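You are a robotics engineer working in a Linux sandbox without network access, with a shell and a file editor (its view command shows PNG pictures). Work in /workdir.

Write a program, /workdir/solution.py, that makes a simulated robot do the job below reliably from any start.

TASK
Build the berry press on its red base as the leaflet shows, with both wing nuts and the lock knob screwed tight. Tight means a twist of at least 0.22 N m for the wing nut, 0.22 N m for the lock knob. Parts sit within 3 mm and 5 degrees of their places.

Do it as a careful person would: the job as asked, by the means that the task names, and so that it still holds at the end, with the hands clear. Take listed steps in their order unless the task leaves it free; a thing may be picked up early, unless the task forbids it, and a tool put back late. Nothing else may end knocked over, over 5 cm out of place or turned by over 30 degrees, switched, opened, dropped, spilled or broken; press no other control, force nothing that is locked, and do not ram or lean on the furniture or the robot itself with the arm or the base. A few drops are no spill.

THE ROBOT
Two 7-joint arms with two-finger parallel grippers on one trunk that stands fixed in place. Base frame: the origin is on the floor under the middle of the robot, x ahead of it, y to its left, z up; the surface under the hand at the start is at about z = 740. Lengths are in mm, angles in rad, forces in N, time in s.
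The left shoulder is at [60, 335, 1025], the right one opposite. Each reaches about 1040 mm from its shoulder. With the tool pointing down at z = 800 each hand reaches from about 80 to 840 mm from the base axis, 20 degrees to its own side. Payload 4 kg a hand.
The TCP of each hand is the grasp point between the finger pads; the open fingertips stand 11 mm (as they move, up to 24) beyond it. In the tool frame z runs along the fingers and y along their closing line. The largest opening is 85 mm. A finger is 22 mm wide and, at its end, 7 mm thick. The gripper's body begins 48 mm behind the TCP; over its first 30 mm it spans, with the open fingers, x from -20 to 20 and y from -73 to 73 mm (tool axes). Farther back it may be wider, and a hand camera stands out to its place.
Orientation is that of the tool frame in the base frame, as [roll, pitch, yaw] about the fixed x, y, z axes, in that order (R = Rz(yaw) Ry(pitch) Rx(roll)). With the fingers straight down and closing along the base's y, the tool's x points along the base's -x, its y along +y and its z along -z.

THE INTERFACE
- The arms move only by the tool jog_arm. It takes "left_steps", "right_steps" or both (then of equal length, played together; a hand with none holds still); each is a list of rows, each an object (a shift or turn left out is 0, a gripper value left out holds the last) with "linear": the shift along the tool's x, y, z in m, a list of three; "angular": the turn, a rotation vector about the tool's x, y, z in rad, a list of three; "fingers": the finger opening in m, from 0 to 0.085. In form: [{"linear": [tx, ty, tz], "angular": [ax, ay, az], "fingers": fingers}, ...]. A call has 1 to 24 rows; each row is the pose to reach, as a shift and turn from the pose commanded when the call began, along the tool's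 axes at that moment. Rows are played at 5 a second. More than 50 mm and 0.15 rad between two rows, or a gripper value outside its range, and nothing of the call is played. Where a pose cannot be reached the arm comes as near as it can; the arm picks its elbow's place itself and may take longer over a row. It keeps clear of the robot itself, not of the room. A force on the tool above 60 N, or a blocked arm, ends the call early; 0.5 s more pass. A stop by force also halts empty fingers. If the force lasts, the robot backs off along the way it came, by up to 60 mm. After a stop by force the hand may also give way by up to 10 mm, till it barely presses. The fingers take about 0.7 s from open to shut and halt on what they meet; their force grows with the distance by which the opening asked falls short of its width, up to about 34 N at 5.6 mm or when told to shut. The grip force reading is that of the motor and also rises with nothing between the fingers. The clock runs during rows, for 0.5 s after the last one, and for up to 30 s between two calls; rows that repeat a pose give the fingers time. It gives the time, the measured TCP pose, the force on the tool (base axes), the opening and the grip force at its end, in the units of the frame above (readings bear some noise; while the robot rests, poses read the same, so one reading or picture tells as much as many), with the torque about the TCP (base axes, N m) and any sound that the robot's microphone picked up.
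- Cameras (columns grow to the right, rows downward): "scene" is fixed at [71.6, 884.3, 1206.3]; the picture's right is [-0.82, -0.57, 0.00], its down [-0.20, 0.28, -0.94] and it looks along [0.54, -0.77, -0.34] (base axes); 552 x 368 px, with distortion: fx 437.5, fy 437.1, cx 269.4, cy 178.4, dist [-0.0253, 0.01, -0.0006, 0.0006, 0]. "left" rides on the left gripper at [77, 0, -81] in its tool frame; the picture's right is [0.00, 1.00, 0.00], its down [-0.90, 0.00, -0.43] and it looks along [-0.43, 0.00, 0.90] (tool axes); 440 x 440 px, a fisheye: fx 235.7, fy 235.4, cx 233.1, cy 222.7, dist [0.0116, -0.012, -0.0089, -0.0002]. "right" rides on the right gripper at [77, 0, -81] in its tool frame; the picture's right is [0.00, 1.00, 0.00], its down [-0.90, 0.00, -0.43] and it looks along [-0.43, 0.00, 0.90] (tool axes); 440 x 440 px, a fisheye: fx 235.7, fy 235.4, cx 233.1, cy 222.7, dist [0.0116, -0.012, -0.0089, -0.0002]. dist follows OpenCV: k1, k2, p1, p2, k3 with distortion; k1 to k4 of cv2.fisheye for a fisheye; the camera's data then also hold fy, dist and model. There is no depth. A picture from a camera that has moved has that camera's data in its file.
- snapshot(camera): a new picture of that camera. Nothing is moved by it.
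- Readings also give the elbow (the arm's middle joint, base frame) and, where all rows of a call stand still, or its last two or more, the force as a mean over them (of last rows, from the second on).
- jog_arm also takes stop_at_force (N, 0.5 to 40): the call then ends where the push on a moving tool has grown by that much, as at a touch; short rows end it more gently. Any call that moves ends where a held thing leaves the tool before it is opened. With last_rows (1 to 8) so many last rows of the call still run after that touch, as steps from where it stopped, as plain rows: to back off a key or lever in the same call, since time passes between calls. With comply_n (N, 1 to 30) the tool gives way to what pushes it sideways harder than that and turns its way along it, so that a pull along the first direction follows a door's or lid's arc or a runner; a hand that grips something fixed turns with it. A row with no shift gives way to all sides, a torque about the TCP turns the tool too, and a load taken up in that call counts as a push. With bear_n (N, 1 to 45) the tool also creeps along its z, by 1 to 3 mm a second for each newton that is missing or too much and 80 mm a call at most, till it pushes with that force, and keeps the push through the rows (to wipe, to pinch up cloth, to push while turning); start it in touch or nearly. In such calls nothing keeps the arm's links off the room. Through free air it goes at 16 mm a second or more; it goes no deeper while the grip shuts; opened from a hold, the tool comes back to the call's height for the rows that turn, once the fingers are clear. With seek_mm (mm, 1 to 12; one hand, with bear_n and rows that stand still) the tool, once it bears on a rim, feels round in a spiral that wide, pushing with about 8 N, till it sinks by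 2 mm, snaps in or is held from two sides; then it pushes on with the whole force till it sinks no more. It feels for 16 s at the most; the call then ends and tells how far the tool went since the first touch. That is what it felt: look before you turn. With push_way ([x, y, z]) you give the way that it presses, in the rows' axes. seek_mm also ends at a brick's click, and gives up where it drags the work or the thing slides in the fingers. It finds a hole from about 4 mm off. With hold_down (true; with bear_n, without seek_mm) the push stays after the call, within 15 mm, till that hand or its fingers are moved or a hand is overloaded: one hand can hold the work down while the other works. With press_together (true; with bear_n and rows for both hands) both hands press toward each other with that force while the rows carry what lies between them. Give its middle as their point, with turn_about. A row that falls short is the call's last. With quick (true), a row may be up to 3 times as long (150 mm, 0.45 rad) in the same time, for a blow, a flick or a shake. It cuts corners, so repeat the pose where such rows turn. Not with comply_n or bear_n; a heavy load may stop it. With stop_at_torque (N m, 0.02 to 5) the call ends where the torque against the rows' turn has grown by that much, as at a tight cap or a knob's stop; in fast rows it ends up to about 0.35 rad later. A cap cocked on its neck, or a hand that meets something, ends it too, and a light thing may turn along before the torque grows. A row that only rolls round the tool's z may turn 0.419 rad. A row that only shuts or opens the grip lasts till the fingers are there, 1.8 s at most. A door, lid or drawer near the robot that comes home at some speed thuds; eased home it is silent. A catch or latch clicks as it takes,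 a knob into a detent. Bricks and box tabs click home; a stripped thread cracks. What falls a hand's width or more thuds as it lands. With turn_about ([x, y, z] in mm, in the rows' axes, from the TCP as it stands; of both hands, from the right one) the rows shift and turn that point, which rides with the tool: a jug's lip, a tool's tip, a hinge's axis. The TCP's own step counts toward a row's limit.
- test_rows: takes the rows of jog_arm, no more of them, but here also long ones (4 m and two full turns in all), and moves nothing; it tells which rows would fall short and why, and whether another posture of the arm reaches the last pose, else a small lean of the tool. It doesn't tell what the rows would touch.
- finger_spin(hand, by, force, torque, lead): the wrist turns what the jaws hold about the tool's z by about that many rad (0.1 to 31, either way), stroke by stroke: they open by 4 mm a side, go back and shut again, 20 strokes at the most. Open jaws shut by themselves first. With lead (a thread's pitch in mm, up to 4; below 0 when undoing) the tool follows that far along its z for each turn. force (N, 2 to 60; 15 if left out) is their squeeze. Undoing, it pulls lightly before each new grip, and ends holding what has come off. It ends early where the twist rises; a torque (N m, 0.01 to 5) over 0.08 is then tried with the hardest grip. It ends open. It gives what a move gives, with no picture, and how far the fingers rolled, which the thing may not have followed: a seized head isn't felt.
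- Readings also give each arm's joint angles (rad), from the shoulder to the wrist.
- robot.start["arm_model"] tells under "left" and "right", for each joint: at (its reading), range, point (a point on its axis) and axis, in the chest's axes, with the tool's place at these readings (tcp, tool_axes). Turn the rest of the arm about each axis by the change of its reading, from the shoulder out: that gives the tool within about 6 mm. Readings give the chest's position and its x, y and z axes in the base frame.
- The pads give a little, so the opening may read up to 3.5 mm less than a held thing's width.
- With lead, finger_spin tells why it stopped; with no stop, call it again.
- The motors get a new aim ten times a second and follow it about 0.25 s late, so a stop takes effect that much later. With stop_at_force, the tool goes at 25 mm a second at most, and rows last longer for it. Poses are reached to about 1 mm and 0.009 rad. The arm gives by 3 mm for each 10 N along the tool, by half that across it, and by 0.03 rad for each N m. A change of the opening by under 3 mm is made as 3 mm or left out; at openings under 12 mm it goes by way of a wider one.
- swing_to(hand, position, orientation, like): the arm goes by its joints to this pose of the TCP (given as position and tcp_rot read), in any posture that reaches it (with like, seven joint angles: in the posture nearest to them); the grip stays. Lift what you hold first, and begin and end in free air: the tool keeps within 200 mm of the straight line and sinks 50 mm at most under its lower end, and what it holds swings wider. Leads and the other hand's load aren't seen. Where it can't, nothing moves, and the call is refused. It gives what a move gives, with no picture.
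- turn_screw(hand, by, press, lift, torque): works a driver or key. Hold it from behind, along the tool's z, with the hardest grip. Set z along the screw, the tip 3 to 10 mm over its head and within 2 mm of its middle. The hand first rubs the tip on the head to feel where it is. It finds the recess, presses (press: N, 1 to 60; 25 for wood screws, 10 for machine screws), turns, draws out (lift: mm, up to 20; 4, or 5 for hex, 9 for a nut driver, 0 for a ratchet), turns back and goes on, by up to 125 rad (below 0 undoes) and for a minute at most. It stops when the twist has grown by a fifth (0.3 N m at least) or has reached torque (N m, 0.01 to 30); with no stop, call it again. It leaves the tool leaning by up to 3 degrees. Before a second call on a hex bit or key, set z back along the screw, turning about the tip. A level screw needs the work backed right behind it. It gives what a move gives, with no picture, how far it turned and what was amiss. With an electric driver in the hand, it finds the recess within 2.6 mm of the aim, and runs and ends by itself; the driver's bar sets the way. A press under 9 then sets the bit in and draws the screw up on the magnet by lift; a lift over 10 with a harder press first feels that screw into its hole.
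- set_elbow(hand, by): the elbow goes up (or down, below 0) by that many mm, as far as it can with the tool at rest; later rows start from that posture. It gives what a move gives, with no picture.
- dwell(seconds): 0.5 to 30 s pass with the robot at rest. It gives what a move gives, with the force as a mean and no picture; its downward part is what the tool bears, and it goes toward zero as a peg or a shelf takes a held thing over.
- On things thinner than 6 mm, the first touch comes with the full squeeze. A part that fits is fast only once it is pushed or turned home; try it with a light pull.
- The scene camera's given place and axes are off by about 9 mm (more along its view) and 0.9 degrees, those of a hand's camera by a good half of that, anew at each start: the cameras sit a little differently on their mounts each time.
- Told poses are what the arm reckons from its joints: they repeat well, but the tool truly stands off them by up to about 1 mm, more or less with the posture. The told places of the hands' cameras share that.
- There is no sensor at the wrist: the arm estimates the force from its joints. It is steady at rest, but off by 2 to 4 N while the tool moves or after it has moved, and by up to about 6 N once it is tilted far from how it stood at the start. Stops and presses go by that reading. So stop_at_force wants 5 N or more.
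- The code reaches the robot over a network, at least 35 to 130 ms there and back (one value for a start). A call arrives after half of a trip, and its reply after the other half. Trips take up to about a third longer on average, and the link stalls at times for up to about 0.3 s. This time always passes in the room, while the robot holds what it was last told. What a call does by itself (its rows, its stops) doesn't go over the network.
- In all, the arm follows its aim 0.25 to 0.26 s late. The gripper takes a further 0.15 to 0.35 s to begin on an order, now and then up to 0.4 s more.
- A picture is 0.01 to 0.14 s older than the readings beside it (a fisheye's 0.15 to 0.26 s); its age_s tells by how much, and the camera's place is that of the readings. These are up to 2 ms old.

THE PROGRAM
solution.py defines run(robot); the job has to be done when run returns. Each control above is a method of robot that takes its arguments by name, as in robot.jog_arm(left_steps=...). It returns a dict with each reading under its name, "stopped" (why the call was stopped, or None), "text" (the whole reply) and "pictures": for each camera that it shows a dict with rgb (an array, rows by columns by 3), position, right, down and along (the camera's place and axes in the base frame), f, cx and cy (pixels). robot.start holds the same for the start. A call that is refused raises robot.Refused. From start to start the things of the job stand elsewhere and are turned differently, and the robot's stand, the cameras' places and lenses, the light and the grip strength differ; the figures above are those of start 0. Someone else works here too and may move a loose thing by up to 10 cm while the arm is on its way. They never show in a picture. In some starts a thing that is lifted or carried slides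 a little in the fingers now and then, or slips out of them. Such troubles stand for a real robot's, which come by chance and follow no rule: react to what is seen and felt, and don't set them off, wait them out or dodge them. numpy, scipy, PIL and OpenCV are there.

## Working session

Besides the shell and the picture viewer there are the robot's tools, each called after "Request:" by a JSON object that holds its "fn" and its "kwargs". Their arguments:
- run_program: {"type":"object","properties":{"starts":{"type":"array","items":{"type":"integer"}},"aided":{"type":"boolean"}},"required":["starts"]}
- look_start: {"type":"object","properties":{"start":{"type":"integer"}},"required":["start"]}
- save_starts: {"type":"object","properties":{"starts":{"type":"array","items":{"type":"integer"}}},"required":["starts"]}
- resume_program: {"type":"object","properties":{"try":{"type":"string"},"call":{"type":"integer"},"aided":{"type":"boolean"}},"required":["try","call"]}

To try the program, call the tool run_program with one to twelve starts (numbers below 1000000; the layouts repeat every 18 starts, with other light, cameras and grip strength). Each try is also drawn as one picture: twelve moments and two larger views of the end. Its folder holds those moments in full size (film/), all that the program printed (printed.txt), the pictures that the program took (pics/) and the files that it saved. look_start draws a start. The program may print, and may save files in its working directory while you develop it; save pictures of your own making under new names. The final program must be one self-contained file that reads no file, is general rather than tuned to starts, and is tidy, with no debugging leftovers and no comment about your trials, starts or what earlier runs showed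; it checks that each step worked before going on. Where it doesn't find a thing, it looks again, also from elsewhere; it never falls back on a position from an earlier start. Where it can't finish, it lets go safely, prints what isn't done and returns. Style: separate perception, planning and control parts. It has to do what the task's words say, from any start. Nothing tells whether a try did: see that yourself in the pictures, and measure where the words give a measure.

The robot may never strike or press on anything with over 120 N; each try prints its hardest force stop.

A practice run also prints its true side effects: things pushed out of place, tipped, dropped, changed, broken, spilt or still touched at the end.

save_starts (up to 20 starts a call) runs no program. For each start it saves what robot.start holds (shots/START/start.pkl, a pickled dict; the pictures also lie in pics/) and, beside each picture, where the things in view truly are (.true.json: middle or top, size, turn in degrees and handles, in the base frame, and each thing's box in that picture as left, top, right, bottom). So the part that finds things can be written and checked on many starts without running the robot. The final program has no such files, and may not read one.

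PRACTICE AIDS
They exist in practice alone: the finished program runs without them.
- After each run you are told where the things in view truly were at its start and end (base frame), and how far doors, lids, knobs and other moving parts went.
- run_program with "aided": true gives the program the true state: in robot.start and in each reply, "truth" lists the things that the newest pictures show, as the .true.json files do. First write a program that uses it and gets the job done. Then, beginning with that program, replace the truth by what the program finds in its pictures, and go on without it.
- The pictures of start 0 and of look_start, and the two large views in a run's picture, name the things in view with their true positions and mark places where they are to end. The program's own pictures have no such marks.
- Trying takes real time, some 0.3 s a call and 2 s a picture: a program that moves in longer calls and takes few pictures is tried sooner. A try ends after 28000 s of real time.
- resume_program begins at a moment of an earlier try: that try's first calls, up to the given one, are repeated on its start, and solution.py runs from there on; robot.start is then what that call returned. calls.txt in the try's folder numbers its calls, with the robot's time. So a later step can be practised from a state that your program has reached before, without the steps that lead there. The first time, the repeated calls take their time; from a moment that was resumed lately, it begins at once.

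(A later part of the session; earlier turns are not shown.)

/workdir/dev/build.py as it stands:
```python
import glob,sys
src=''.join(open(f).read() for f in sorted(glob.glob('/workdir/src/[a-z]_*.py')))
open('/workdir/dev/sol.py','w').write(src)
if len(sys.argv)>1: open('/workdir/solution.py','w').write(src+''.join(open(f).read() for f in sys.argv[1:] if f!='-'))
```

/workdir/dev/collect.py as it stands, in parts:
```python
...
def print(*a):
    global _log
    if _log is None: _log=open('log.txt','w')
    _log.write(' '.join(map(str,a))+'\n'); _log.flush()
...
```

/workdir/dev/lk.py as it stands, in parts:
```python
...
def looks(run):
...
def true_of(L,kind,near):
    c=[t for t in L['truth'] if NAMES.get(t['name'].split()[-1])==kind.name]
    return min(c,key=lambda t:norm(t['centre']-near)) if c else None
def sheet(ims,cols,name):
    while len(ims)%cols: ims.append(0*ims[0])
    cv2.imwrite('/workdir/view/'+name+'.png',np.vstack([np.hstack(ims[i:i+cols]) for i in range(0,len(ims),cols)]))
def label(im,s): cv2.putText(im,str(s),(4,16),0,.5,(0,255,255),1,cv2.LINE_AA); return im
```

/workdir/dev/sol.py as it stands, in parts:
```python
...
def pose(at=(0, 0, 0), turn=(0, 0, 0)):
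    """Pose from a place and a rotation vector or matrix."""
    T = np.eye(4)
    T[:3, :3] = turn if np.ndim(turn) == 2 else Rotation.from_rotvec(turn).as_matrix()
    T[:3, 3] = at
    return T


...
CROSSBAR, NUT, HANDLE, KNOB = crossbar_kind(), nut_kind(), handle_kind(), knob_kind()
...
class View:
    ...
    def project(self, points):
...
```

```bash
cd /workdir; cat dev/wrap.py dev/x1.py dev/x2.py dev/dry.py dev/all.sh dev/lk.py; ls; ls runs 2>/dev/null | tail
```

```text
# ---------------- dev wrapper (never in the final program) ----------------
import os, pickle, time, traceback, warnings, glob
warnings.simplefilter('ignore')
np.set_printoptions(suppress=True, precision=1, linewidth=250)
START = int(os.getcwd().split('start')[1].split('_')[0]) if 'start' in os.getcwd() else -1
KINDS = {k.name: k for k in [*STOCK, LEAFLET, TABLE]}
NAMES = {'base':'base','stave':'stave','hoop':'hoop','sleeve':'sleeve','plunger':'plunger','crossbar':'crossbar','nut':'wing nut','handle':'handle','knob':'lock knob','rack':'rack','rest':'rest'}
class D: n = 0; t = 0; truth = []; job = None; looks = []; depth = 0; resume = None; all_truth = {}; t0 = time.process_time()
def log(*a):
    with open('log.txt', 'a') as f: print(f'[{D.n} {D.t:.0f}s]', *a, file=f)
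def tilt(T): return round(np.degrees(np.arccos(np.clip(-T[2, 2], -1, 1))))
def vs(thing):
    c = [t for t in D.truth if NAMES.get(t['name'].split()[-1]) == thing.kind.name]
    if not c: return 'no truth'
    t = min(c, key=lambda t: norm(t['centre'] - thing.middle))
    yaw = np.degrees(np.arctan2(thing.pose[1, 0], thing.pose[0, 0]))
    return f"est-true {thing.middle - t['centre']} tilt {np.degrees(np.arccos(np.clip(thing.pose[2,2],-1,1))):.0f}/{t['tilt']} yaw {yaw:.0f}/{t['yaw']:.0f}"
class Proxy:
    def __init__(s, robot): s.r = robot; s.Refused = robot.Refused; s.start = robot.start
    def __getattr__(s, name):
        def call(**kw):
            reply = getattr(s.r, name)(**kw)
            D.n += 1; D.t = reply.get('time_s', D.t); D.reply = reply
            if reply.get('truth'): D.truth = reply['truth']
            side = kw.get('hand') or ('left' if 'left_steps' in kw else 'right' if 'right_steps' in kw else None)
            with open('calls.log', 'a') as f:
                opts = {k: (np.round(v, 2).tolist() if not isinstance(v, (str, bool)) else v) for k, v in kw.items() if 'steps' not in k and k not in ('like', 'orientation')}
                more = ''
                if side:
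                    g = lambda k: np.array(reply[f'{side}_{k}'])
                    more = f"{side[0]} {len(kw.get(side + '_steps', []))} p{g('position')} F{g('contact_force')} M{g('moment').tolist()} w{g('gripper_width')}/{g('grasp_force')} q7 {g('joint angles')[6]}"
                print(D.n, f'{D.t:.1f}', name, opts or '', more, (reply.get('stopped') or '')[:110], file=f)
            return reply
        return call
def things_state(things): return [(t.kind.name, t.pose.copy(), t.support, t.colour, t.shown) for t in things]
def save_state(job, name):
    st = dict(call=D.n, start={k: v for k, v in job.arms[0].robot.start.items() if k != 'truth'}, table=job.room.table.pose, things=things_state(job.room.things),
              fitted=[job.room.things.index(t) for t in job.fitted if t in job.room.things], views=[t.views[:3] if t not in job.fitted else [] for t in job.room.things],
              arms=[(a.mount, a.gain, a.parked, None, a.load and (a.load.kind.name, a.load.held, a.load.width, a.load.opening)) for a in job.arms])
    st['views'] = [[v.__dict__ for v in vs_] for vs_ in st['views']]
    pickle.dump(st, open(f'state_{D.n}.pkl', 'wb')); log('STATE', name, f'cpu {time.process_time() - D.t0:.0f}')
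def load_state(robot, st):
    now = robot.start; robot.start = st['start']; job = Job(robot); D.n = st['call']
    job.room.table.pose = st['table']
    for (n, T, su, co, sh), views in zip(st['things'], st['views']):
        t = Thing(KINDS[n], T); t.support, t.colour, t.shown = su, co, sh; job.room.things.append(t)
        for d in views: v = View.__new__(View); v.__dict__.update(d); t.views.append(v)
    job.fitted.extend(job.room.things[k] for k in st['fitted'])
    for a, (m, g, p, aim, load) in zip(job.arms, st['arms']):
        a.mount, a.gain, a.parked = m, g, p
        a.load = load and Load(KINDS[load[0]], *load[1:]); a.rest()
    return job
def after(cls, name, say):
    old = getattr(cls, name)
    def new(*a, **k):
        r = old(*a, **k); m = say(r, *a, **k)
        if m: log(m)
        return r
    setattr(cls, name, new)
def before(cls, name, say):
    old = getattr(cls, name)
    def new(*a, **k):
        m = say(*a, **k)
        if m: log(m)
        return old(*a, **k)
    setattr(cls, name, new)
def keep_look(view, arm):
    arm.rest()
    d = {k: v for k, v in view.__dict__.items()}
    d['rgb'] = cv2.imencode('.png', view.rgb)[1]
    pickle.dump(dict(call=D.n, view=d, side=arm.side, tool=arm.pose, things=things_state(D.job.room.things), truth=D.truth,
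                     load=arm.load and (arm.load.kind.name, arm.load.held, arm.load.width)), open('looks.pkl', 'ab'))
after(Arm, 'look', keep_look)
before(Mishap, '__init__', lambda s, m: 'MISHAP ' + m)
before(Job, 'fetch', lambda s, p: f'FETCH {p.thing.kind.name} at {p.thing.middle} {p.arm.side} tilt {tilt(p.tool)} w {p.width} cost {p.cost:.1f} direct {getattr(p, "direct", None)} slide {p.slide}')
after(Job, 'confirm', lambda r, s, arm, t: f' confirm moved {norm(carry(r, t.middle) - t.middle):.1f} turn {np.degrees(norm(turn_between(np.eye(4), r))):.1f} {vs(t)}')
_fih = fit_in_hand
def fit_in_hand(kind, T, tool, *a, **k):
    t = _fih(kind, T, tool, *a, **k)
    log(f' in hand support {t.support:.2f} shown {t.shown:.2f} moved {(t.middle - carry(T, kind.middle)) @ tool[:3, :3]} turn {np.degrees(turn_between(T, t.pose)) @ tool[:3, :3]} {vs(t)}'); return t
after(Job, 'measure_press', lambda r, s, arm, view, kind: f' press {s.the(SEATS[kind].on).middle} {vs(s.the(SEATS[kind].on))}')
before(Job, 'release', lambda s, arm, *a: f' release at {arm.carried.middle} tool tilt {tilt(arm.pose)} F {arm.force}')
before(Job, 'set_down', lambda s, arm, *a: 'SET DOWN')
before(Lookout, 'search_near', lambda s, spot, *a: f'SEARCH NEAR {spot}')
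before(Lookout, 'search_everywhere', lambda s, kind: f'SEARCH EVERYWHERE {kind.name}')
after(Lookout, 'search', lambda r, s, *a: f' missing { {k.name: n for k, n in s.missing.items()} }')
_fos = fit_on_seat
def fit_on_seat(kind, T, views, others):
    t = _fos(kind, T, views, others); log(f' on seat support {t.support:.2f} shown {t.shown:.2f} views {len(views)} misfit {misfit(kind, t.pose, T):.2f} moved {t.middle - carry(T, kind.middle)} {vs(t)}'); return t
before(Job, 'shove', lambda s, p: f'SHOVE {p.thing.kind.name} at {p.thing.middle} {p.arm.side} tilt {tilt(p.tool)} slide {p.slide}')
after(Room, 'best_twist', lambda p, *a: f'TWIST {p and (p.arm.side, tilt(p.tool), p.posture)}')
after(Arm, 'seek', lambda r, s, radius: f' SEEK {radius} {(s.stopped or "")[30:60]}')
after(Job, 'fit', lambda r, s, kind: save_state(s, kind.name))
after(Lookout, 'first_survey', lambda r, s: save_state(D.job, 'survey'))
def plan(job): job.build()
def run(robot):
    cv2.setNumThreads(1)
    robot = Proxy(robot)
    try:
        if D.resume:
            job = D.job = load_state(robot, pickle.load(open(D.resume, 'rb')))
            Lookout.first_survey = lambda s: None
        else:
            job = D.job = Job(robot)
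        plan(job)
    except Stuck as e:
        log('STUCK', e); print('STUCK', e)
    except Exception:
        log(traceback.format_exc()); print('CRASH', traceback.format_exc()[-300:])
    log(f'END cpu {time.process_time() - D.t0:.0f}')
def plan(job):
    if START >= 1000:
        PARTS[:] = [CROSSBAR, NUT, HANDLE, KNOB]
    elif START >= 500:
        PARTS[:] = [SLEEVE, PLUNGER, CROSSBAR, HANDLE]
    job.build()
def side_views(job, c, dist=150):
    for az in (2.4, 4.0):
        for slant in (1.35, 1.2, 1.0, 0.8):
            sides = np.array([[np.sin(slant) * np.cos(a), np.sin(slant) * np.sin(a), np.cos(slant)] for a in az + np.array([0, .4, -.4, .8, -.8])])
            way = job.room.vantage(job.arms, c + dist * sides, -sides, np.zeros(5))
            if way:
                try:
                    job.crew.travel(way.arm, way.tool, way.posture, fingers=85); way.arm.look(); log('SIDE', c, slant); break
                except Mishap: pass
def extra(): return [l[:260] for l in D.reply['text'].splitlines() if not l.startswith(('left', 'right', 'chest', 'time_s'))]
_ins = Job.insert
def insert(s, arm, home, release, radius):
    if arm.load.kind is not KNOB: return _ins(s, arm, home, release, radius)
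    load = arm.load
    view = arm.look(); s.check_load(arm, view); goal = s.measure_press(arm, view, KNOB) @ home
    tool_at = lambda h: shifted(goal, Z * h) @ inverse(load.held)
    def say(w): arm.rest(); log('  K', w, 'foot-goal', (arm.carried.pose - goal)[:3, 3], 'F', arm.force, 'M', arm.moment.round(2).tolist(), 'w', arm.width)
    def pull():
        here = arm.pose; r = arm.go(shifted(here, 6 * Z), 1.5, stop_at_force=8); say(f'pull free={r}')
        arm.go(shifted(arm.pose, -Z * (arm.pose - here)[2, 3]), 1.5, stop_at_force=10); say('back'); return not r
    arm.go(tool_at(9), 8); say('hover')
    r = arm.go(tool_at(-6), 1.5, stop_at_force=8); say(f'down free={r}')
    arm.seek(4); log('  K seek', arm.stopped, extra()); say('seek')
    arm.look()
    pull()
    c = arm.carried.pose[:3, 3]
    for k in range(3):
        path = [turned(arm.pose, -Z * a, c) for a in np.linspace(0, .5, 5)]
        if s.room.follows(arm, arm.posture, path) is None: log('  K no turn'); break
        arm.play(path[1:]); say('turned')
        if pull(): break
    arm.look()
    return True
Job.insert = insert
def plan(job):
    PARTS[:] = [CROSSBAR, HANDLE, KNOB]
    _cs = Job.check_seated
    Job.check_seated = lambda s, arm, t: (fit_on_seat(KNOB, t.pose, [arm.look()], s.room.without(t)), side_views(s, t.middle)) if t.kind is KNOB else _cs(s, arm, t)
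    job.build()
    side_views(job, job.the(KNOB).middle)
from data import *
import sol,os
from sol import *
cv2.setNumThreads(1); import warnings; warnings.simplefilter('ignore')
VERB=os.environ.get('V')
class Fake:
    class Refused(Exception): pass
    def __init__(s,st):
        s.start=st; s.ch={k:Chain(st,k) for k in SIDES}; s.q={k:s.ch[k].told.copy() for k in SIDES}; s.T={k:s.ch[k].forward(s.q[k][None])[0][0] for k in SIDES}; s.w={k:85 for k in SIDES}; s.t=0; s.hold=0; s.swings=0; s.short=0
    def reply(s):
        r={'stopped':None}
        for k in SIDES:
            r[k+'_position']=s.T[k][:3,3]; r[k+'_tcp_rot']=Rotation.from_matrix(s.T[k][:3,:3]).as_euler('xyz'); r[k+'_joint angles']=s.q[k]; r[k+'_gripper_width']=s.w[k]; r[k+'_contact_force']=r[k+'_moment']=[0,0,0]
        return r
    def jog_arm(s,left_steps=None,right_steps=None,**kw):
        k='left' if left_steps else 'right'; rows=left_steps or right_steps
        P=[s.T[k]]+[s.T[k]@pose(np.array(r['linear'])*1000,r['angular']) for r in rows]
        for a,b in zip(P,P[1:]): assert norm((a-b)[:3,3])<50 and norm(turn_between(a,b))<.42
        Q=s.ch[k].track(s.q[k],np.array(P))
        if Q is None: s.short+=1; print('   SHORT',P[-1][:3,3],s.q[k])
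        else: s.q[k]=Q[-1]; s.T[k]=P[-1]
        if 'fingers' in rows[-1]: s.w[k]=rows[-1]['fingers']*1000 or s.hold
        s.n=getattr(s,'n',0)+1 if 'stop_at_torque' in kw else getattr(s,'n',0)
        if 'stop_at_torque' in kw and s.n%3==0: return dict(s.reply(),stopped='torque')
        s.t+=.6+sum(max(.2,norm((a-b)[:3,3])/25*('stop_at_force' in kw)) for a,b in zip(P,P[1:])); return s.reply()
    def swing_to(s,hand,position,orientation,like):
        T=pose(position,Rotation.from_euler('xyz',orientation).as_matrix()); c=s.ch[hand]; q=np.array(like)
        for _ in range(8):
            F,p,a=(x[0] for x in c.forward(q[None])); J=np.hstack([np.cross(a,F[:3,3]-p)/1000,a]).T; q=q+J.T@np.linalg.solve(J@J.T+1e-4*np.eye(6),np.r_[(T-F)[:3,3]/1000,turn_between(F,T)])
        s.t+=1+abs(q-s.q[hand]).max()/.35; s.q[hand]=q; s.T[hand]=T; s.swings+=1; return s.reply()
    def dwell(s,seconds): s.t+=seconds; return s.reply()
    def snapshot(s,camera): return {'pictures':{camera:None}}
Arm.look=lambda s:None
Job.confirm=lambda *a:np.eye(4)
Job.check_load=lambda *a:None
Job.measure_press=lambda s,arm,view,kind:s.the(SEATS[kind].on).pose
Job.check_seated=lambda s,arm,t:None
sol.log=lambda *a:None; sol.vs=lambda *a:''; sol.fit_on_seat=lambda k,T,*a:Thing(k,T)
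class D: reply={'text':''}
sol.D=D
obt=Room.best_twist
def bt(s,thing,*a):
    w=obt(s,thing,*a); s.log.append(f'TW{w and w.arm.side[0]}{w and tilt(w.tool)}'); return w
Room.best_twist=bt
osh=Job.shove
def sh(s,p):
    s.log.append(f'SHOVE{p.thing.kind.name[-4:]}{p.thing.middle[:2].round()}{p.slide[:2].round()}t{tilt(p.tool)}'); osh(s,p); p.thing.pose=shifted(p.thing.pose,p.slide-unit(p.slide)*10); s.room.things.append(p.thing)
Job.shove=sh
oi=Mishap.__init__
def mi(s,m): CUR[0].log.append('!'+m[:22].replace(' ','_')); oi(s,m)
Mishap.__init__=mi; CUR=[0]
Lookout.search=Lookout.views_of=lambda *a:[]
def tilt(T): return round(np.degrees(np.arccos(np.clip(-T[2,2],-1,1))))
of=Job.fetch
def fetch(s,p):
    p.arm.robot.hold=p.width; s.log.append(f'{p.thing.kind.name[-5:]}:{p.arm.side[0]}{tilt(p.tool)}/w{p.width:.0f}/c{p.cost:.1f}'+(f'/slide{norm(p.slide):.0f}' if p.slide.any() else '')); of(s,p)
Job.fetch=fetch
orl=Job.release
def rel(s,arm):
    s.log[-1]+=f'>{tilt(arm.pose)}'+('T' if arm.carried.pose[2,3]<775 or arm.load.kind is STAVE and norm((arm.carried.pose-s.the(BASE).pose)[:2,3])>70 else ''); return orl(s,arm)
Job.release=rel
def go(n):
    t0=time.process_time(); R=Fake(start(n)); J=Job(R); J.log=J.room.log=[]; CUR[0]=J; table,W=world(n)
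    J.room.floor=TABLE_Z+235; shots=J.lookout.tour([(*x,365) for x in J.lookout.STATIONS]); J.room.floor=TABLE_Z; ts=R.t
    J.room.table.pose=table; J.room.things=W; V=survey(n)[1]
    for t in W: t.views=nearest_views(V,t.middle); settle(t,J.room.without(t))
    try:
        for kind in PARTS:
            for _ in range(sum(t.kind is kind for t in W)): J.fit(kind)
    except Stuck as e: J.log.append('STUCK '+str(e))
    print(n,'shots',len(shots),f'survey {ts:.0f}s total {R.t:.0f}s cpu {time.process_time()-t0:.0f} swings',R.swings,'short',R.short,' '.join(J.log),flush=True)
if __name__=='__main__':
    for n in map(int,sys.argv[1:]): go(n)
#!/bin/bash
# run a per-layout script on all surveys in two processes
export OMP_NUM_THREADS=1 OPENBLAS_NUM_THREADS=1; cd /workdir/dev; python3 build.py
python3 $1 0 1 2 3 5 6 7 8 > /tmp/a 2>&1 & python3 $1 9 10 11 12 14 15 16 17 >/tmp/b 2>&1; wait; cat /tmp/a /tmp/b
from data import *
import sol
from sol import *
KINDS={k.name:k for k in [*STOCK,LEAFLET,TABLE]}
def looks(run):
    d=glob.glob(f'/workdir/runs/{run}')[0]; out=[]
    with open(d+'/looks.pkl','rb') as f:
        while True:
            try: L=pickle.load(f)
            except EOFError: break
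            v=View.__new__(View); v.__dict__.update(L['view']); v.rgb=cv2.imdecode(v.rgb,1); L['view']=v
            L['things']=[Thing(KINDS[t[0]],t[1]) for t in L['things']]; out.append(L)
    return out
def true_of(L,kind,near):
    c=[t for t in L['truth'] if NAMES.get(t['name'].split()[-1])==kind.name]
    return min(c,key=lambda t:norm(t['centre']-near)) if c else None
def sheet(ims,cols,name):
    while len(ims)%cols: ims.append(0*ims[0])
    cv2.imwrite('/workdir/view/'+name+'.png',np.vstack([np.hstack(ims[i:i+cols]) for i in range(0,len(ims),cols)]))
def label(im,s): cv2.putText(im,str(s),(4,16),0,.5,(0,255,255),1,cv2.LINE_AA); return im
dev
pics
runs
shots
solution.py
src
start0
view
009_start507
010_start1000
010_start1007
010_start1009
010_start1013
011_start1009
011_start1013
012_start1007
012_start1009
012_start1013
```

```bash
cd /workdir; for r in runs/012_*; do echo $r; grep -E "TWIST|stroke|tight" $r/log.txt | awk '/stroke/{printf "\n%s S%s M%s w%s:", $1,$4,$6,$(NF-3)} /tight/{printf " %s", $5} /TWIST/{print}' | tail -32 | cut -c1-150; echo; done; ls runs/012_start1007
```

```text
runs/012_start1007
[359 S8 M-0.09 w29.4:
[368 S9 M-0.18 w29.4:
[377 S10 M-0.12 w29.4:
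[386 S11 M-0.07 w29.4:
[395 S12 M-0.21 w29.4: -0.18 -0.12 -0.12 -0.05 -0.18 -0.14 -0.14 -0.01 -0.07 -0.09 -0.12 -0.07 -0.04 -0.09
[432 S13 M-0.13 w29.4:
[441 S14 M-0.12 w29.4:
[450 S15 M-0.07 w29.4:
[459 S16 M-0.09 w29.4:
[468 S17 M-0.13 w29.4:
[477 S18 M0.04 w30.1:
[486 S19 M-0.12 w29.4: 0.14 0.00 0.10 0.05 0.07 0.07 0.17 0.10 0.14 0.14 0.36 0.23 0.27 0.23
[523 S20 M-0.20 w29.4: 0.18 0.09 0.11 0.03 0.20 0.09 0.12 0.15 0.12 0.13 0.13 0.09 0.21 0.16
[560 S21 M-0.30 w30.1: -0.01 0.07 0.03 0.12 0.13 0.10 0.24 0.00 0.05 0.15 0.09 0.23 0.13 0.24
[597 S22 M-0.20 w29.4: 0.15 0.08 0.13 0.09 0.26 0.23 0.19 0.14 0.13 0.16 0.14 0.13 0.27 0.24
[634 S23 M-0.18 w29.4: 0.30 0.31 0.25 0.17 0.09 0.10 0.26 0.18 0.25 0.21 0.24 0.23 0.29 0.19
[671 S24 M-0.26 w29.4: 0.00 0.01 0.17 0.17 0.28 0.10 0.13 0.10 0.33 0.35 0.27 0.23 0.14 0.15
[708 S25 M-0.10 w30.1: 0.11 0.04 0.14 0.32 0.08 0.25 0.17 0.05 0.16 0.15 0.26 0.32 0.28 0.24
[745 S26 M-0.16 w30.1: 0.25 0.31 0.20 -0.03 0.11 0.24 0.13 0.19 0.16 0.33 0.14 0.14 0.20 0.21
[782 S27 M-0.43 w29.4: -0.07 -0.05 0.02 -0.01 -0.08 0.18 0.17 0.08 0.13 0.16 0.15 0.09 0.30 0.25
[819 S28 M-0.14 w29.4: 0.37 0.12 0.31 0.01 -0.08 0.16 0.27 0.26 0.39 0.33 0.26 0.14 0.09 0.23
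[856 S29 M-0.29 w29.4: 0.01 0.10 0.22 0.15 -0.01 0.22 0.03 0.06 0.29 0.23 0.21 0.32 0.29 0.27
[893 S30 M-0.13 w29.4: 0.04 0.06 0.30 0.11 0.04 0.07 -0.10 0.06 0.30 0.36 0.31 0.25 0.17 0.32
[930 S31 M-0.40 w29.4: 0.07 0.09 0.19 0.15 0.27 0.34 0.30 0.07 0.09 0.26 0.24 0.36 0.28 0.29
[967 S32 M-0.20 w30.1: 0.12 0.28 0.14 0.37 0.14 0.12 0.00 0.01 0.06 0.22 0.24 0.33 0.12 0.14
[1004 S33 M-0.23 w29.4: 0.21 0.16 0.19 0.16 -0.03 0.28 0.29 0.43 0.15 0.17 0.26 0.27 0.23 0.34
[1041 S34 M-0.26 w29.4: 0.04 0.25 0.02 0.12 0.20 0.20 0.39 0.26 0.17 0.11 0.18 0.23 0.26 0.23
[1078 S35 M-0.08 w29.4: 0.06 0.19 0.08 0.20 0.20 0.04 0.27 0.30 0.32 0.06 0.13 0.13 0.30 0.27
[1115 S36 M-0.51 w29.4: 0.07 0.03 0.07 0.09 -0.07 0.21 0.09 0.20 0.25 0.21 0.14 0.04 0.21 0.33
[1152 S37 M-0.55 w29.4: -0.07 0.13 0.27 0.04 0.23 0.19 0.24 0.43 0.29 0.29 0.25 0.14 0.22 0.35
[1189 S38 M-0.25 w29.4: 0.32 0.40 0.18 0.08 0.47 0.30 0.26 0.25 0.29 0.17 0.13 0.17 0.34 0.31
[1226 S39 M-0.31 w29.4: 0.18 0.13 0.21 0.12 0.08 0.20 0.22 0.29 0.33 0.25 0.19 0.05 0.11 0.32

runs/012_start1009
[252 S8 M0.10 w29.6:
[261 S9 M0.07 w29.6:
[270 S10 M0.12 w29.6:
[279 S11 M-0.05 w29.6:
[288 S12 M0.09 w29.6:
[297 S13 M0.11 w29.6:
[306 S14 M-0.02 w29.6:
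[315 S15 M0.06 w29.6:
[324 S16 M-0.03 w29.6:
[333 S17 M0.05 w29.6:
[342 S18 M0.10 w29.9:
[351 S19 M0.00 w29.6:
[360 S20 M0.01 w29.6: 0.22 0.24 0.30 0.23 0.16 0.19 0.14 0.11 0.21 0.22 0.27 0.24 0.27 0.24
[397 S21 M-0.07 w29.6: 0.29 0.29 0.17 0.12 0.14 0.12 0.19 0.27 0.23 0.28 0.28 0.23 0.15 0.20
[434 S22 M-0.17 w29.6: 0.19 0.19 0.12 0.13 0.11 0.14 0.10 0.23 0.19 0.19 0.15 0.15 0.15 0.20
[471 S23 M-0.10 w29.6: 0.14 0.21 0.22 0.19 0.24 0.19 0.13 0.15 0.18 0.25 0.20 0.22 0.27 0.22
[508 S24 M-0.21 w29.6: 0.24 0.07 0.21 0.29 0.35 0.26 0.35 0.27 0.20 0.11 0.07 0.15 0.08 0.22
[545 S25 M-0.14 w29.6: 0.23 0.20 0.18 0.15 0.14 0.15 0.09 0.24 0.22 0.27 0.22 0.17 0.32 0.18
[582 S26 M-0.22 w29.6: 0.30 0.30 0.31 0.31 0.33 0.35 0.19 0.24 0.22 0.22 0.18 0.29 0.21 0.21
[619 S27 M0.40 w29.6:
[628 S28 M-0.05 w29.6: 0.20 0.16 0.16 0.25 0.20 0.30 0.16 0.24 0.29 0.30 0.24 0.29 0.25 0.28
[665 S29 M-0.06 w29.6: 0.34 0.30 0.33 0.24 0.25 0.19 0.18 0.17 0.27 0.23 0.22 0.18 0.29 0.24
[702 S30 M-0.05 w29.6: 0.36 0.28 0.24 0.17 0.21 0.25 0.27 0.25 0.33 0.24 0.22 0.18 0.16 0.27
[739 S31 M-0.07 w29.6: 0.36 0.32 0.27 0.26 0.16 0.20 0.28 0.34 0.34 0.26 0.15 0.23 0.28 0.37
[776 S32 M-0.12 w29.6: 0.30 0.28 0.25 0.31 0.34 0.33 0.28 0.17 0.22 0.14 0.16 0.15 0.22 0.24
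[813 S33 M-0.19 w29.6: 0.23 0.16 0.21 0.20 0.24 0.33 0.22 0.32 0.29 0.28 0.22 0.37 0.28 0.29
[850 S34 M-0.22 w29.6: 0.14 0.14 0.21 0.22 0.16 0.24 0.28 0.34 0.28 0.25 0.37 0.24 0.23 0.32
[887 S35 M-0.15 w29.6: 0.28 0.23 0.24 0.25 0.20 0.29 0.29 0.37 0.35 0.18 0.30 0.36 0.36 0.39
[924 S36 M-0.34 w29.6: 0.26 0.26 0.15 0.19 0.19 0.15 0.21 0.19 0.23 0.18 0.19 0.26 0.32 0.30
[961 S37 M-0.26 w29.6: 0.33 0.38 0.24 0.25 0.27 0.22 0.21 0.22 0.39 0.24 0.24 0.19 0.21 0.21
[998 S38 M-0.30 w29.6: 0.23 0.19 0.17 0.19 0.23 0.30 0.30 0.17 0.25 0.16 0.23 0.23 0.22 0.22
[1035 S39 M-0.18 w29.6: 0.34 0.18 0.17 0.25 0.29 0.28 0.22 0.14 0.19 0.22 0.18 0.32 0.26 0.28

runs/012_start1013

[182 S0 M0.00 w29.6:
[191 S1 M-0.11 w29.6:
[200 S2 M0.08 w29.6:
[209 S3 M-0.24 w29.6:
[218 S4 M-0.12 w29.2:
[227 S5 M-0.06 w29.6:
[236 S6 M-0.02 w29.6:
[245 S7 M-0.02 w29.6:
[254 S8 M-0.12 w29.6:
[263 S9 M0.05 w29.6:
[272 S10 M-0.02 w29.6:
[281 S11 M-0.07 w29.6:
[290 S12 M-0.12 w29.6:
[299 S13 M-0.15 w29.6:
[308 S14 M0.08 w29.6:
[317 S15 M-0.10 w29.6:
[326 S16 M-0.01 w29.6:
[335 S17 M0.04 w29.6:
[344 S18 M-0.03 w29.6:
[353 S19 M-0.08 w29.6:
[362 S20 M-0.24 w29.6: 0.19 0.25 0.22 0.24 0.34 0.24 0.22 0.18 0.24 0.28 0.31 0.28 0.32 0.32
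[399 S21 M-0.18 w29.6: 0.20 0.38 0.26 0.22 0.26 0.26 0.30 0.39 0.37 0.35 0.31 0.31 0.28 0.17
[436 S22 M-0.12 w30.0: 0.40 0.13 0.16 0.15 0.23 0.18 0.26 0.22 0.27 0.28 0.18 0.22 0.22 0.28
[473 S23 M-0.19 w29.6: 0.40 0.50 0.38 0.40 0.22 0.30 0.23 0.40 0.42 0.44 0.25 0.21 0.21 0.29
[510 S24 M-0.28 w29.6: 0.12 0.29 0.31 0.44 0.45 0.43 0.40 0.44 0.23 0.35 0.47 0.42 0.33 0.43
[547 S25 M-0.25 w29.6: 0.53 0.29 0.21 0.34 0.14 0.33 0.33 0.33 0.34 0.28 0.35 0.26 0.19 0.34
[584 S26 M-0.08 w29.6: 0.47 0.34 0.36 0.35 0.51 0.28 0.29 0.36 0.51 0.30 0.33 0.30 0.25 0.29
[621 S27 M-0.16 w29.6: 0.38 0.39 0.48 0.32 0.43 0.40 0.40 0.46 0.36 0.33 0.27 0.30 0.32 0.27
[658 S28 M-0.08 w29.6: 0.28 0.39 0.38 0.17 0.47 0.38 0.41 0.41 0.38 0.46 0.47 0.38 0.31 0.44
[695 S29 M-0.26 w29.6: 0.38 0.33 0.39 0.28 0.23 0.39 0.25 0.23 0.39 0.38 0.31 0.28 0.28 0.30
[732 S30 M-0.31 w29.6: 0.24 0.37 0.36 0.29 0.39 0.32 0.30 0.45 0.29 0.32 0.42 0.33 0.45 0.46

calls.log
calls.txt
film
film.png
log.txt
looks.pkl
pics
printed.txt
solution.py
state_1260.pkl
state_152.pkl
state_46.pkl
state_77.pkl
```

```bash
cd /workdir; time dev/all.sh dry.py 2>&1 | grep -v SHORT | sed 's/stave://g; s/w36\///g; s/\/c[-0-9.]*//g' | cut -c1-520
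```

```text
0 shots 10 survey 40s total 1418s cpu 47 swings 5 short 0 l52>38 l20>70 l20>20 l64>30 l38>52 l38>52 l10/slide20>80T l10/w12>10 SHOVEtave[823. 217.][-38.  92.]t34 !no_free_route SHOVEtave[789. 300.][  0. 130.]t20 SHOVEtave[789. 420.][-85.  85.]t20 l20>70T r10/w12>10 hoop:r12/w19>12 leeve:r12/w5>12 unger:r24/w31>24 ssbar:r12/w10>12 g nut:r0/w44>90 TWl0 g nut:r0/w44>90 TWr3 andle:r24/w23>24  knob:l24/w29>24 TWl12
1 shots 9 survey 36s total 1376s cpu 52 swings 9 short 0 r52>38 l19>70 l20>70 l30>60 l38>52 l20>70T l10/w12>10 l30>60T r20/w12>20 l20>70T l30/w12>30 hoop:l0/w19>0 leeve:r12/w5>12 unger:r24/w31>24 ssbar:r25/w10>24 g nut:r0/w44>90 TWr21 g nut:r0/w44>90 TWr0 andle:r12/w23>12  knob:l24/w29>24 TWl12
2 shots 10 survey 40s total 1406s cpu 44 swings 24 short 0 r20>70 r20>70 r30>60 l30>60 l30>60 l38>52 l20>70T r10/w12>10 SHOVEtave[831. 390.][-92.  92.]t34 l30>60T l10/w12>10 hoop:l0/w19>0 leeve:r12/w5>12 unger:r12/w31>12 ssbar:r15/w10>12 g nut:r0/w44>90 TWl0 g nut:r0/w44>90 TWr3 andle:r24/w23>24  knob:l12/w29>12 TWl9
3 shots 10 survey 37s total 595s cpu 93 swings 19 short 0 r30>60 r30>60 r30/slide40>60 l20>70 l20>70 l38>52 SHOVEtave[739. -47.][-37. -15.]t20 SHOVEtave[712. -59.][15. 37.]t49 SHOVEtave[659. 135.][-70.   0.]t1 r55>38T r10/w12>10 SHOVEtave[723. -31.][-28.  28.]t20 STUCK a stave could not be fitted
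5 shots 10 survey 38s total 1370s cpu 50 swings 15 short 0 r20>70 l10>80 l30>60 l28>52 l20>70T l20>20 l52>38 l20>70T r0/w12>0 l20>70T l10/w12>10 hoop:l0/w19>0 leeve:r0/w5>0 unger:r0/w31>0 ssbar:r12/w10>12 g nut:r0/w44>90 TWr9 g nut:r0/w44>90 TWr0 andle:r12/w23>12  knob:l12/w29>12 TWr3
6 shots 10 survey 36s total 1361s cpu 38 swings 14 short 52 l20>20 l3>70 l44>38 l30>60 r38>52 l38>52T r10/w12>10 r43>38T r30/w12>30 l21>70T l30/w12>30 hoop:l12/w19>12 leeve:r12/w5>12 unger:r12/w31>12 ssbar:r3/w10>12 g nut:r0/w44>90 TWr21 g nut:r0/w44>90 TWr0 andle:r12/w23>12  knob:r24/w29>24 TWr12
7 shots 10 survey 45s total 1368s cpu 39 swings 14 short 0 r38>52 l22>60 l25>70 l20/w12>70 r30>60 r60>30 l38>52T l10/w12>10 l30>60T l20/w12>20 hoop:l0/w19>0 leeve:r12/w5>12 unger:r12/w31>12 ssbar:r24/w10>24 g nut:r0/w44>90 TWl0 g nut:r0/w44>90 TWr3 SHOVEndle[ 814. -185.][-130.    0.]t20 andle:r24/w23>24  knob:l12/w29>12 TWl6
8 shots 9 survey 37s total 1488s cpu 37 swings 24 short 65 l38>52 l10>10 l20>20 r20>70 l30>60 l20>70 l30>60T l10/w12>10 SHOVEtave[842. -83.][-46. -19.]t34 SHOVEtave[805. -98.][  -0. -130.]t34 SHOVEtave[ 805. -218.][-42. -42.]t20 SHOVEtave[ 769. -254.][-120.  -50.]t20 r20/slide20>70T r20/w12>20 hoop:l0/w19>0 leeve:l24/w5>24 unger:r36/w31>36 ssbar:r24/w10>24 g nut:r0/w44>90 TWl3 g nut:r0/w44>90 TWr9 andle:l24/w23>24  knob:l24/w29>24 TWl12
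9 shots 10 survey 39s total 1316s cpu 57 swings 10 short 52 r30>60 l20>20 l30>60 l38>52 l30>60 l38>52T l10/w12>10 l22>70T l20/w12>20 hoop:l0/w19>0 leeve:l24/w5>24 unger:r24/w31>24 ssbar:l12/w10>12 g nut:r0/w44>90 TWl21 g nut:l0/w44>90 TWl0 andle:l12/w23>12  knob:l24/w29>24 TWl12
10 shots 9 survey 35s total 1359s cpu 49 swings 19 short 0 r30>60 r40/w12>40 r20>70 r52>38 r38>52 r10>80T r0/w12>0 r33>60T r0/w12>0 SHOVEtave[ 907. -381.][-92.  92.]t49 r38>52T r10>10 hoop:r0/w19>0 leeve:r0/w5>0 unger:r0/w31>0 ssbar:r30/w14>60 g nut:r0/w44>90 TWr0 g nut:r0/w44>90 TWr0 andle:r0/w23>0  knob:r12/w29>12 TWr0
11 shots 10 survey 36s total 1397s cpu 45 swings 4 short 65 l30>60 l35>30 l30>60 r30>60 r30>60 l20>70T r10/w12>10 l20>70T r20/w12>20 l26>70T r30/w12>30 hoop:r0/w19>0 leeve:r12/w5>12 unger:r12/w31>12 ssbar:r12/w10>12 g nut:r0/w44>90 TWr6 g nut:r0/w44>90 TWl12 andle:r36/w23>36  knob:l36/w29>36 TWr12
12 shots 10 survey 38s total 617s cpu 47 swings 21 short 0 l25>60 l52>38 l30>60 l10>90T l10/w12 !no_free_route l10/w12>10 l38>52 l41>52 SHOVEtave[712. 212.][40.  0.]t34 SHOVEtave[742. 212.][-46.  19.]t34 SHOVEtave[705. 227.][46. 19.]t20 SHOVEtave[742. 242.][-50.   0.]t20 SHOVEtave[702. 242.][40.  0.]t49 SHOVEtave[732. 242.][-40.   0.]t34 SHOVEtave[702. 242.][40.  0.]t1 SHOVEtave[732. 242.][-40.   0.]t34 SHOVEtave[702. 242.][40.  0.]t20 SHOVEtave[732. 242.][37. 15.]t20 SHOVEtave[760. 254.][-37. -15.]t20 SHOVEtave[73
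14 shots 10 survey 38s total 1441s cpu 43 swings 15 short 0 r20>70 r30>60 l0>90 l20>70 l30>60 l38>52T r10/w12>10 l20>70T r0/w12>0 r38>52T r20/w12>20 hoop:r0/w19>0 leeve:r0/w5>0 unger:r12/w31>12 ssbar:l15/w14>75 g nut:r0/w44>90 TWr0 SHOVE nut[786. -96.][ -50. -120.]t20 g nut:r0/w44>90 TWl6 andle:r12/w23>12  knob:l24/w29>24 TWr9
15 shots 9 survey 35s total 1339s cpu 33 swings 14 short 0 l20/w12>20 l10/slide20>80 l20>70 l38>52 l30>60 l38>52 l38>52T r20>20 hoop:r12/w19>12 leeve:r24/w5>24 unger:r12/w31>12 ssbar:r14/w10>12 g nut:r0/w44>90 TWl0 g nut:l16/w44>16T g nut:r0/w44>90 TWr3 andle:r12/w23>12T andle:r24/w23>24  knob:l12/w29>12 TWl9
16 shots 9 survey 31s total 1435s cpu 59 swings 15 short 0 l30>60 l52>38 l20>70 l38>52 l30>60T l0/w12>0 l20>70T l10>10 l30>60T l0/w12>0 l30>60T l0/w12>0 hoop:l0/w19>0 leeve:l0/w5>0 unger:l36/w31>36 ssbar:l9/w10>36 g nut:l16/w44>16T g nut:l0/w44>90 TWl0 SHOVE nut[865. 129.][-130.    0.]t34 g nut:l8/w44>8T g nut:l0/w44>90 TWl0 andle:l0/w23>0  knob:l12/w29>12 TWl0
17 shots 10 survey 37s total 1337s cpu 48 swings 10 short 0 r30>60 l10>80 l36>52 l30>60 l60>30 l10>80T r0/w12>0 r38>52 l20>70T l0/w12>0 hoop:l0/w19>0 leeve:r0/w5>0 unger:r12/w31>12 ssbar:r0/w10>0 g nut:r0/w44>90 TWr0 g nut:r0/w44>90 TWl0 andle:r36/w23>36  knob:l12/w29>12 TWl3
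real	6m47.162s
user	13m0.529s
sys	0m3.099s
```

```bash
cd /workdir/dev; cat > t40.py <<'E'
from lk import *
Ls=looks('012_start1009')
ims=[]
for L in Ls:
    if 340<L['call']<700:
        k=[t for t in L['things'] if t.kind is KNOB][0]; v=L['view']
        h=true_of(L,HANDLE,k.middle)
        c=k.pose[:3,3]+Z*(-7+22)
        g=c+np.dstack([*np.meshgrid(np.linspace(-25,25,300),np.linspace(-25,25,300)),np.zeros((300,300))])
        im=cv2.remap(v.rgb,v.project(g).astype(np.float32),None,cv2.INTER_CUBIC)
        im=np.clip((im/255.)**.5*330,0,255).astype(np.uint8)[...,::-1].copy()
        print(L['call'],h and (h['centre'],h['yaw']),np.degrees(np.arctan2(L['tool'][1,0],L['tool'][0,0])))
        ims.append(label(im,L['call']))
sheet(ims,4,'a')
E
python3 t40.py; sed -n '345,400p' ../runs/012_start1009/calls.log | cut -c1-220
```

```text
346 ([629.0, 14.0, 993.0], 0.0) -74.08344291041543
355 ([629.0, 13.0, 993.0], 0.0) -74.48451336700701
392 ([629.0, 13.0, 993.0], 0.0) -45.836623610465864
429 ([628.0, 13.0, 993.0], 0.0) -29.79380534680281
466 ([628.0, 13.0, 993.0], 0.0) -36.03904531372878
503 ([628.0, 13.0, 993.0], -1.0) -14.09476176021825
540 ([628.0, 13.0, 993.0], -1.0) -13.521803965087427
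577 ([628.0, 13.0, 993.0], -1.0) -33.002368999535406
614 ([628.0, 13.0, 993.0], -1.0) -37.98710181717359
623 ([629.0, 13.0, 993.0], -1.0) -74.54180914652008
660 ([628.0, 13.0, 993.0], -1.0) -12.891550390443525
697 ([629.0, 13.0, 993.0], -1.0) -25.382030324295467
345 570.4 snapshot {'camera': 'left'}  
346 571.6 dwell {'seconds': 0.5}  
347 575.3 jog_arm  l 15 p[ 627.5   12.3 1034. ] F[-0.7 -1.3  1.6] M[0.24, -0.06, 0.03] w40.0/0.1 q7 -1.028 
348 576.7 jog_arm  l 2 p[ 627.5   12.4 1034.2] F[-0.8 -0.7  2.2] M[0.17, -0.04, -0.01] w29.6/23.3 q7 -1.028 
349 577.7 jog_arm  l 2 p[ 627.5   12.5 1034.2] F[-0.5 -0.3  2.1] M[0.2, 0.02, -0.01] w29.6/23.6 q7 -1.026 
350 582.1 jog_arm {'stop_at_torque': 0.38} l 15 p[ 628.2   14.  1034.2] F[-1.8 -1.3 -0.2] M[0.18, -0.2, -0.01] w29.6/23.9 q7 0.777 
351 583.2 dwell {'seconds': 0.5}  
352 585.3 jog_arm  l 2 p[ 628.2   14.  1035.1] F[-1.2 -1.   1.9] M[0.2, -0.24, 0.06] w40.0/0.0 q7 0.785 
353 586.4 dwell {'seconds': 0.5}  
354 586.4 snapshot {'camera': 'left'}  
355 587.6 dwell {'seconds': 0.5}  
356 591.2 jog_arm  l 15 p[ 626.2   12.2 1033.7] F[1.  0.4 0.2] M[-0.01, 0.1, -0.04] w40.0/0.0 q7 -1.037 
357 592.6 jog_arm  l 2 p[ 626.8   11.8 1035.4] F[ 0.   0.1 -0.3] M[0.04, -0.06, -0.13] w29.6/24.0 q7 -1.035 
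358 593.6 jog_arm  l 2 p[ 626.8   11.8 1035.4] F[ 0.   0.3 -0.2] M[0.03, -0.07, -0.09] w29.6/24.3 q7 -1.035 
359 596.4 jog_arm {'stop_at_torque': 0.38} l 15 p[ 626.2   13.  1035.3] F[-0.6  0.2  2.2] M[0.0, -0.11, -0.07] w29.6/23.4 q7 -0.428 stopped in row 6 (left hand): the torque grew by the amount asked; the commanded pose is
360 597.5 dwell {'seconds': 0.5}  
361 598.3 jog_arm  l 1 p[ 626.2   12.8 1035.3] F[-0.1 -0.5  1.9] M[0.01, -0.1, 0.32] w29.6/24.0 q7 -0.394 
362 599.4 dwell {'seconds': 0.5}  
363 600.2 jog_arm  l 1 p[ 626.2   13.  1035.3] F[-0.9 -1.4  1.1] M[0.14, -0.05, 0.31] w29.6/24.2 q7 -0.34 
364 601.3 dwell {'seconds': 0.5}  
365 602.1 jog_arm  l 1 p[ 626.2   13.  1035.3] F[-0.7 -2.1  1.7] M[0.32, -0.07, 0.39] w29.6/23.9 q7 -0.295 
366 603.2 dwell {'seconds': 0.5}  
367 604.0 jog_arm  l 1 p[ 626.3   13.1 1035.3] F[-0.8 -2.   0.7] M[0.16, -0.09, 0.39] w29.6/23.8 q7 -0.243 
368 605.1 dwell {'seconds': 0.5}  
369 605.9 jog_arm  l 1 p[ 626.3   13.2 1035.3] F[-0.4 -0.2  2.4] M[-0.03, 0.13, 0.34] w29.6/24.2 q7 -0.192 
370 607.0 dwell {'seconds': 0.5}  
371 607.8 jog_arm  l 1 p[ 626.3   13.3 1035.3] F[ 0.3 -1.3  2.8] M[0.17, 0.2, 0.41] w29.6/23.6 q7 -0.14 
372 608.9 dwell {'seconds': 0.5}  
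373 609.7 jog_arm  l 1 p[ 626.4   13.4 1035.4] F[-0.4 -0.7  1.3] M[0.09, -0.01, 0.29] w29.6/23.6 q7 -0.089 
374 610.8 dwell {'seconds': 0.5}  
375 611.6 jog_arm  l 1 p[ 626.3   13.8 1035.4] F[-1.4  0.5  1.8] M[-0.05, 0.04, 0.25] w29.6/24.4 q7 -0.037 
376 612.7 dwell {'seconds': 0.5}  
377 613.5 jog_arm  l 1 p[ 626.6   13.7 1035.4] F[-2.  -2.3  0.2] M[0.21, -0.17, 0.4] w29.9/24.4 q7 0.01 
378 614.6 dwell {'seconds': 0.5}  
379 615.4 jog_arm  l 1 p[ 626.8   13.7 1035.4] F[-1.4 -1.2  0.8] M[0.08, -0.18, 0.36] w29.9/23.7 q7 0.066 
380 616.5 dwell {'seconds': 0.5}  
381 617.3 jog_arm  l 1 p[ 627.    13.5 1035.5] F[-1.9 -1.4  1.9] M[0.13, -0.21, 0.39] w29.6/24.1 q7 0.115 
382 618.4 dwell {'seconds': 0.5}  
383 619.2 jog_arm  l 1 p[ 626.9   13.9 1035.6] F[-1.7 -2.   1.5] M[0.5, -0.12, 0.32] w29.6/23.8 q7 0.169 
384 620.3 dwell {'seconds': 0.5}  
385 621.1 jog_arm  l 1 p[ 627.    13.8 1035.6] F[-1.2 -2.2  0.6] M[0.31, -0.08, 0.43] w29.6/24.1 q7 0.22 
386 622.2 dwell {'seconds': 0.5}  
387 623.0 jog_arm  l 1 p[ 627.    13.8 1035.7] F[0.4 0.3 0. ] M[-0.07, 0.16, 0.42] w29.6/23.9 q7 0.271 
388 624.1 dwell {'seconds': 0.5}  
389 625.5 jog_arm  l 2 p[ 627.    13.8 1035.7] F[0.  0.5 0. ] M[-0.03, 0.06, 0.02] w40.0/0.0 q7 0.278 
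390 626.6 dwell {'seconds': 0.5}  
391 626.6 snapshot {'camera': 'left'}  
392 627.8 dwell {'seconds': 0.5}  
393 630.9 jog_arm  l 11 p[ 627.1   12.4 1034.3] F[ 1.5 -0.3  1.3] M[0.04, 0.18, -0.04] w40.0/0.0 q7 -1.026 
394 632.5 jog_arm  l 2 p[ 627.1   12.4 1034.5] F[ 1.3 -1.2  1.7] M[0.16, 0.14, -0.02] w29.6/24.2 q7 -1.025 
395 633.5 jog_arm  l 2 p[ 627.1   12.5 1034.5] F[ 1.4 -1.   1.7] M[0.13, 0.16, -0.01] w29.6/23.8 q7 -1.025 
396 635.2 jog_arm {'stop_at_torque': 0.38} l 15 p[ 626.3   12.1 1034.6] F[-0.1 -1.2  1.8] M[0.11, -0.09, -0.18] w29.6/23.6 q7 -0.709 stopped in row 4 (left hand): the torque grew by the amount asked; the commanded pose i
397 636.4 dwell {'seconds': 0.5}  
398 637.1 jog_arm  l 1 p[ 626.3   12.2 1034.6] F[-0.4 -1.   1. ] M[0.0, -0.11, 0.4] w29.6/23.5 q7 -0.681 
399 638.2 dwell {'seconds': 0.5}  
400 639.1 jog_arm  l 1 p[ 626.4   12.3 1034.6] F[ 0.4 -1.9  2.4] M[0.1, -0.04, 0.41] w29.6/23.7 q7 -0.63 
```

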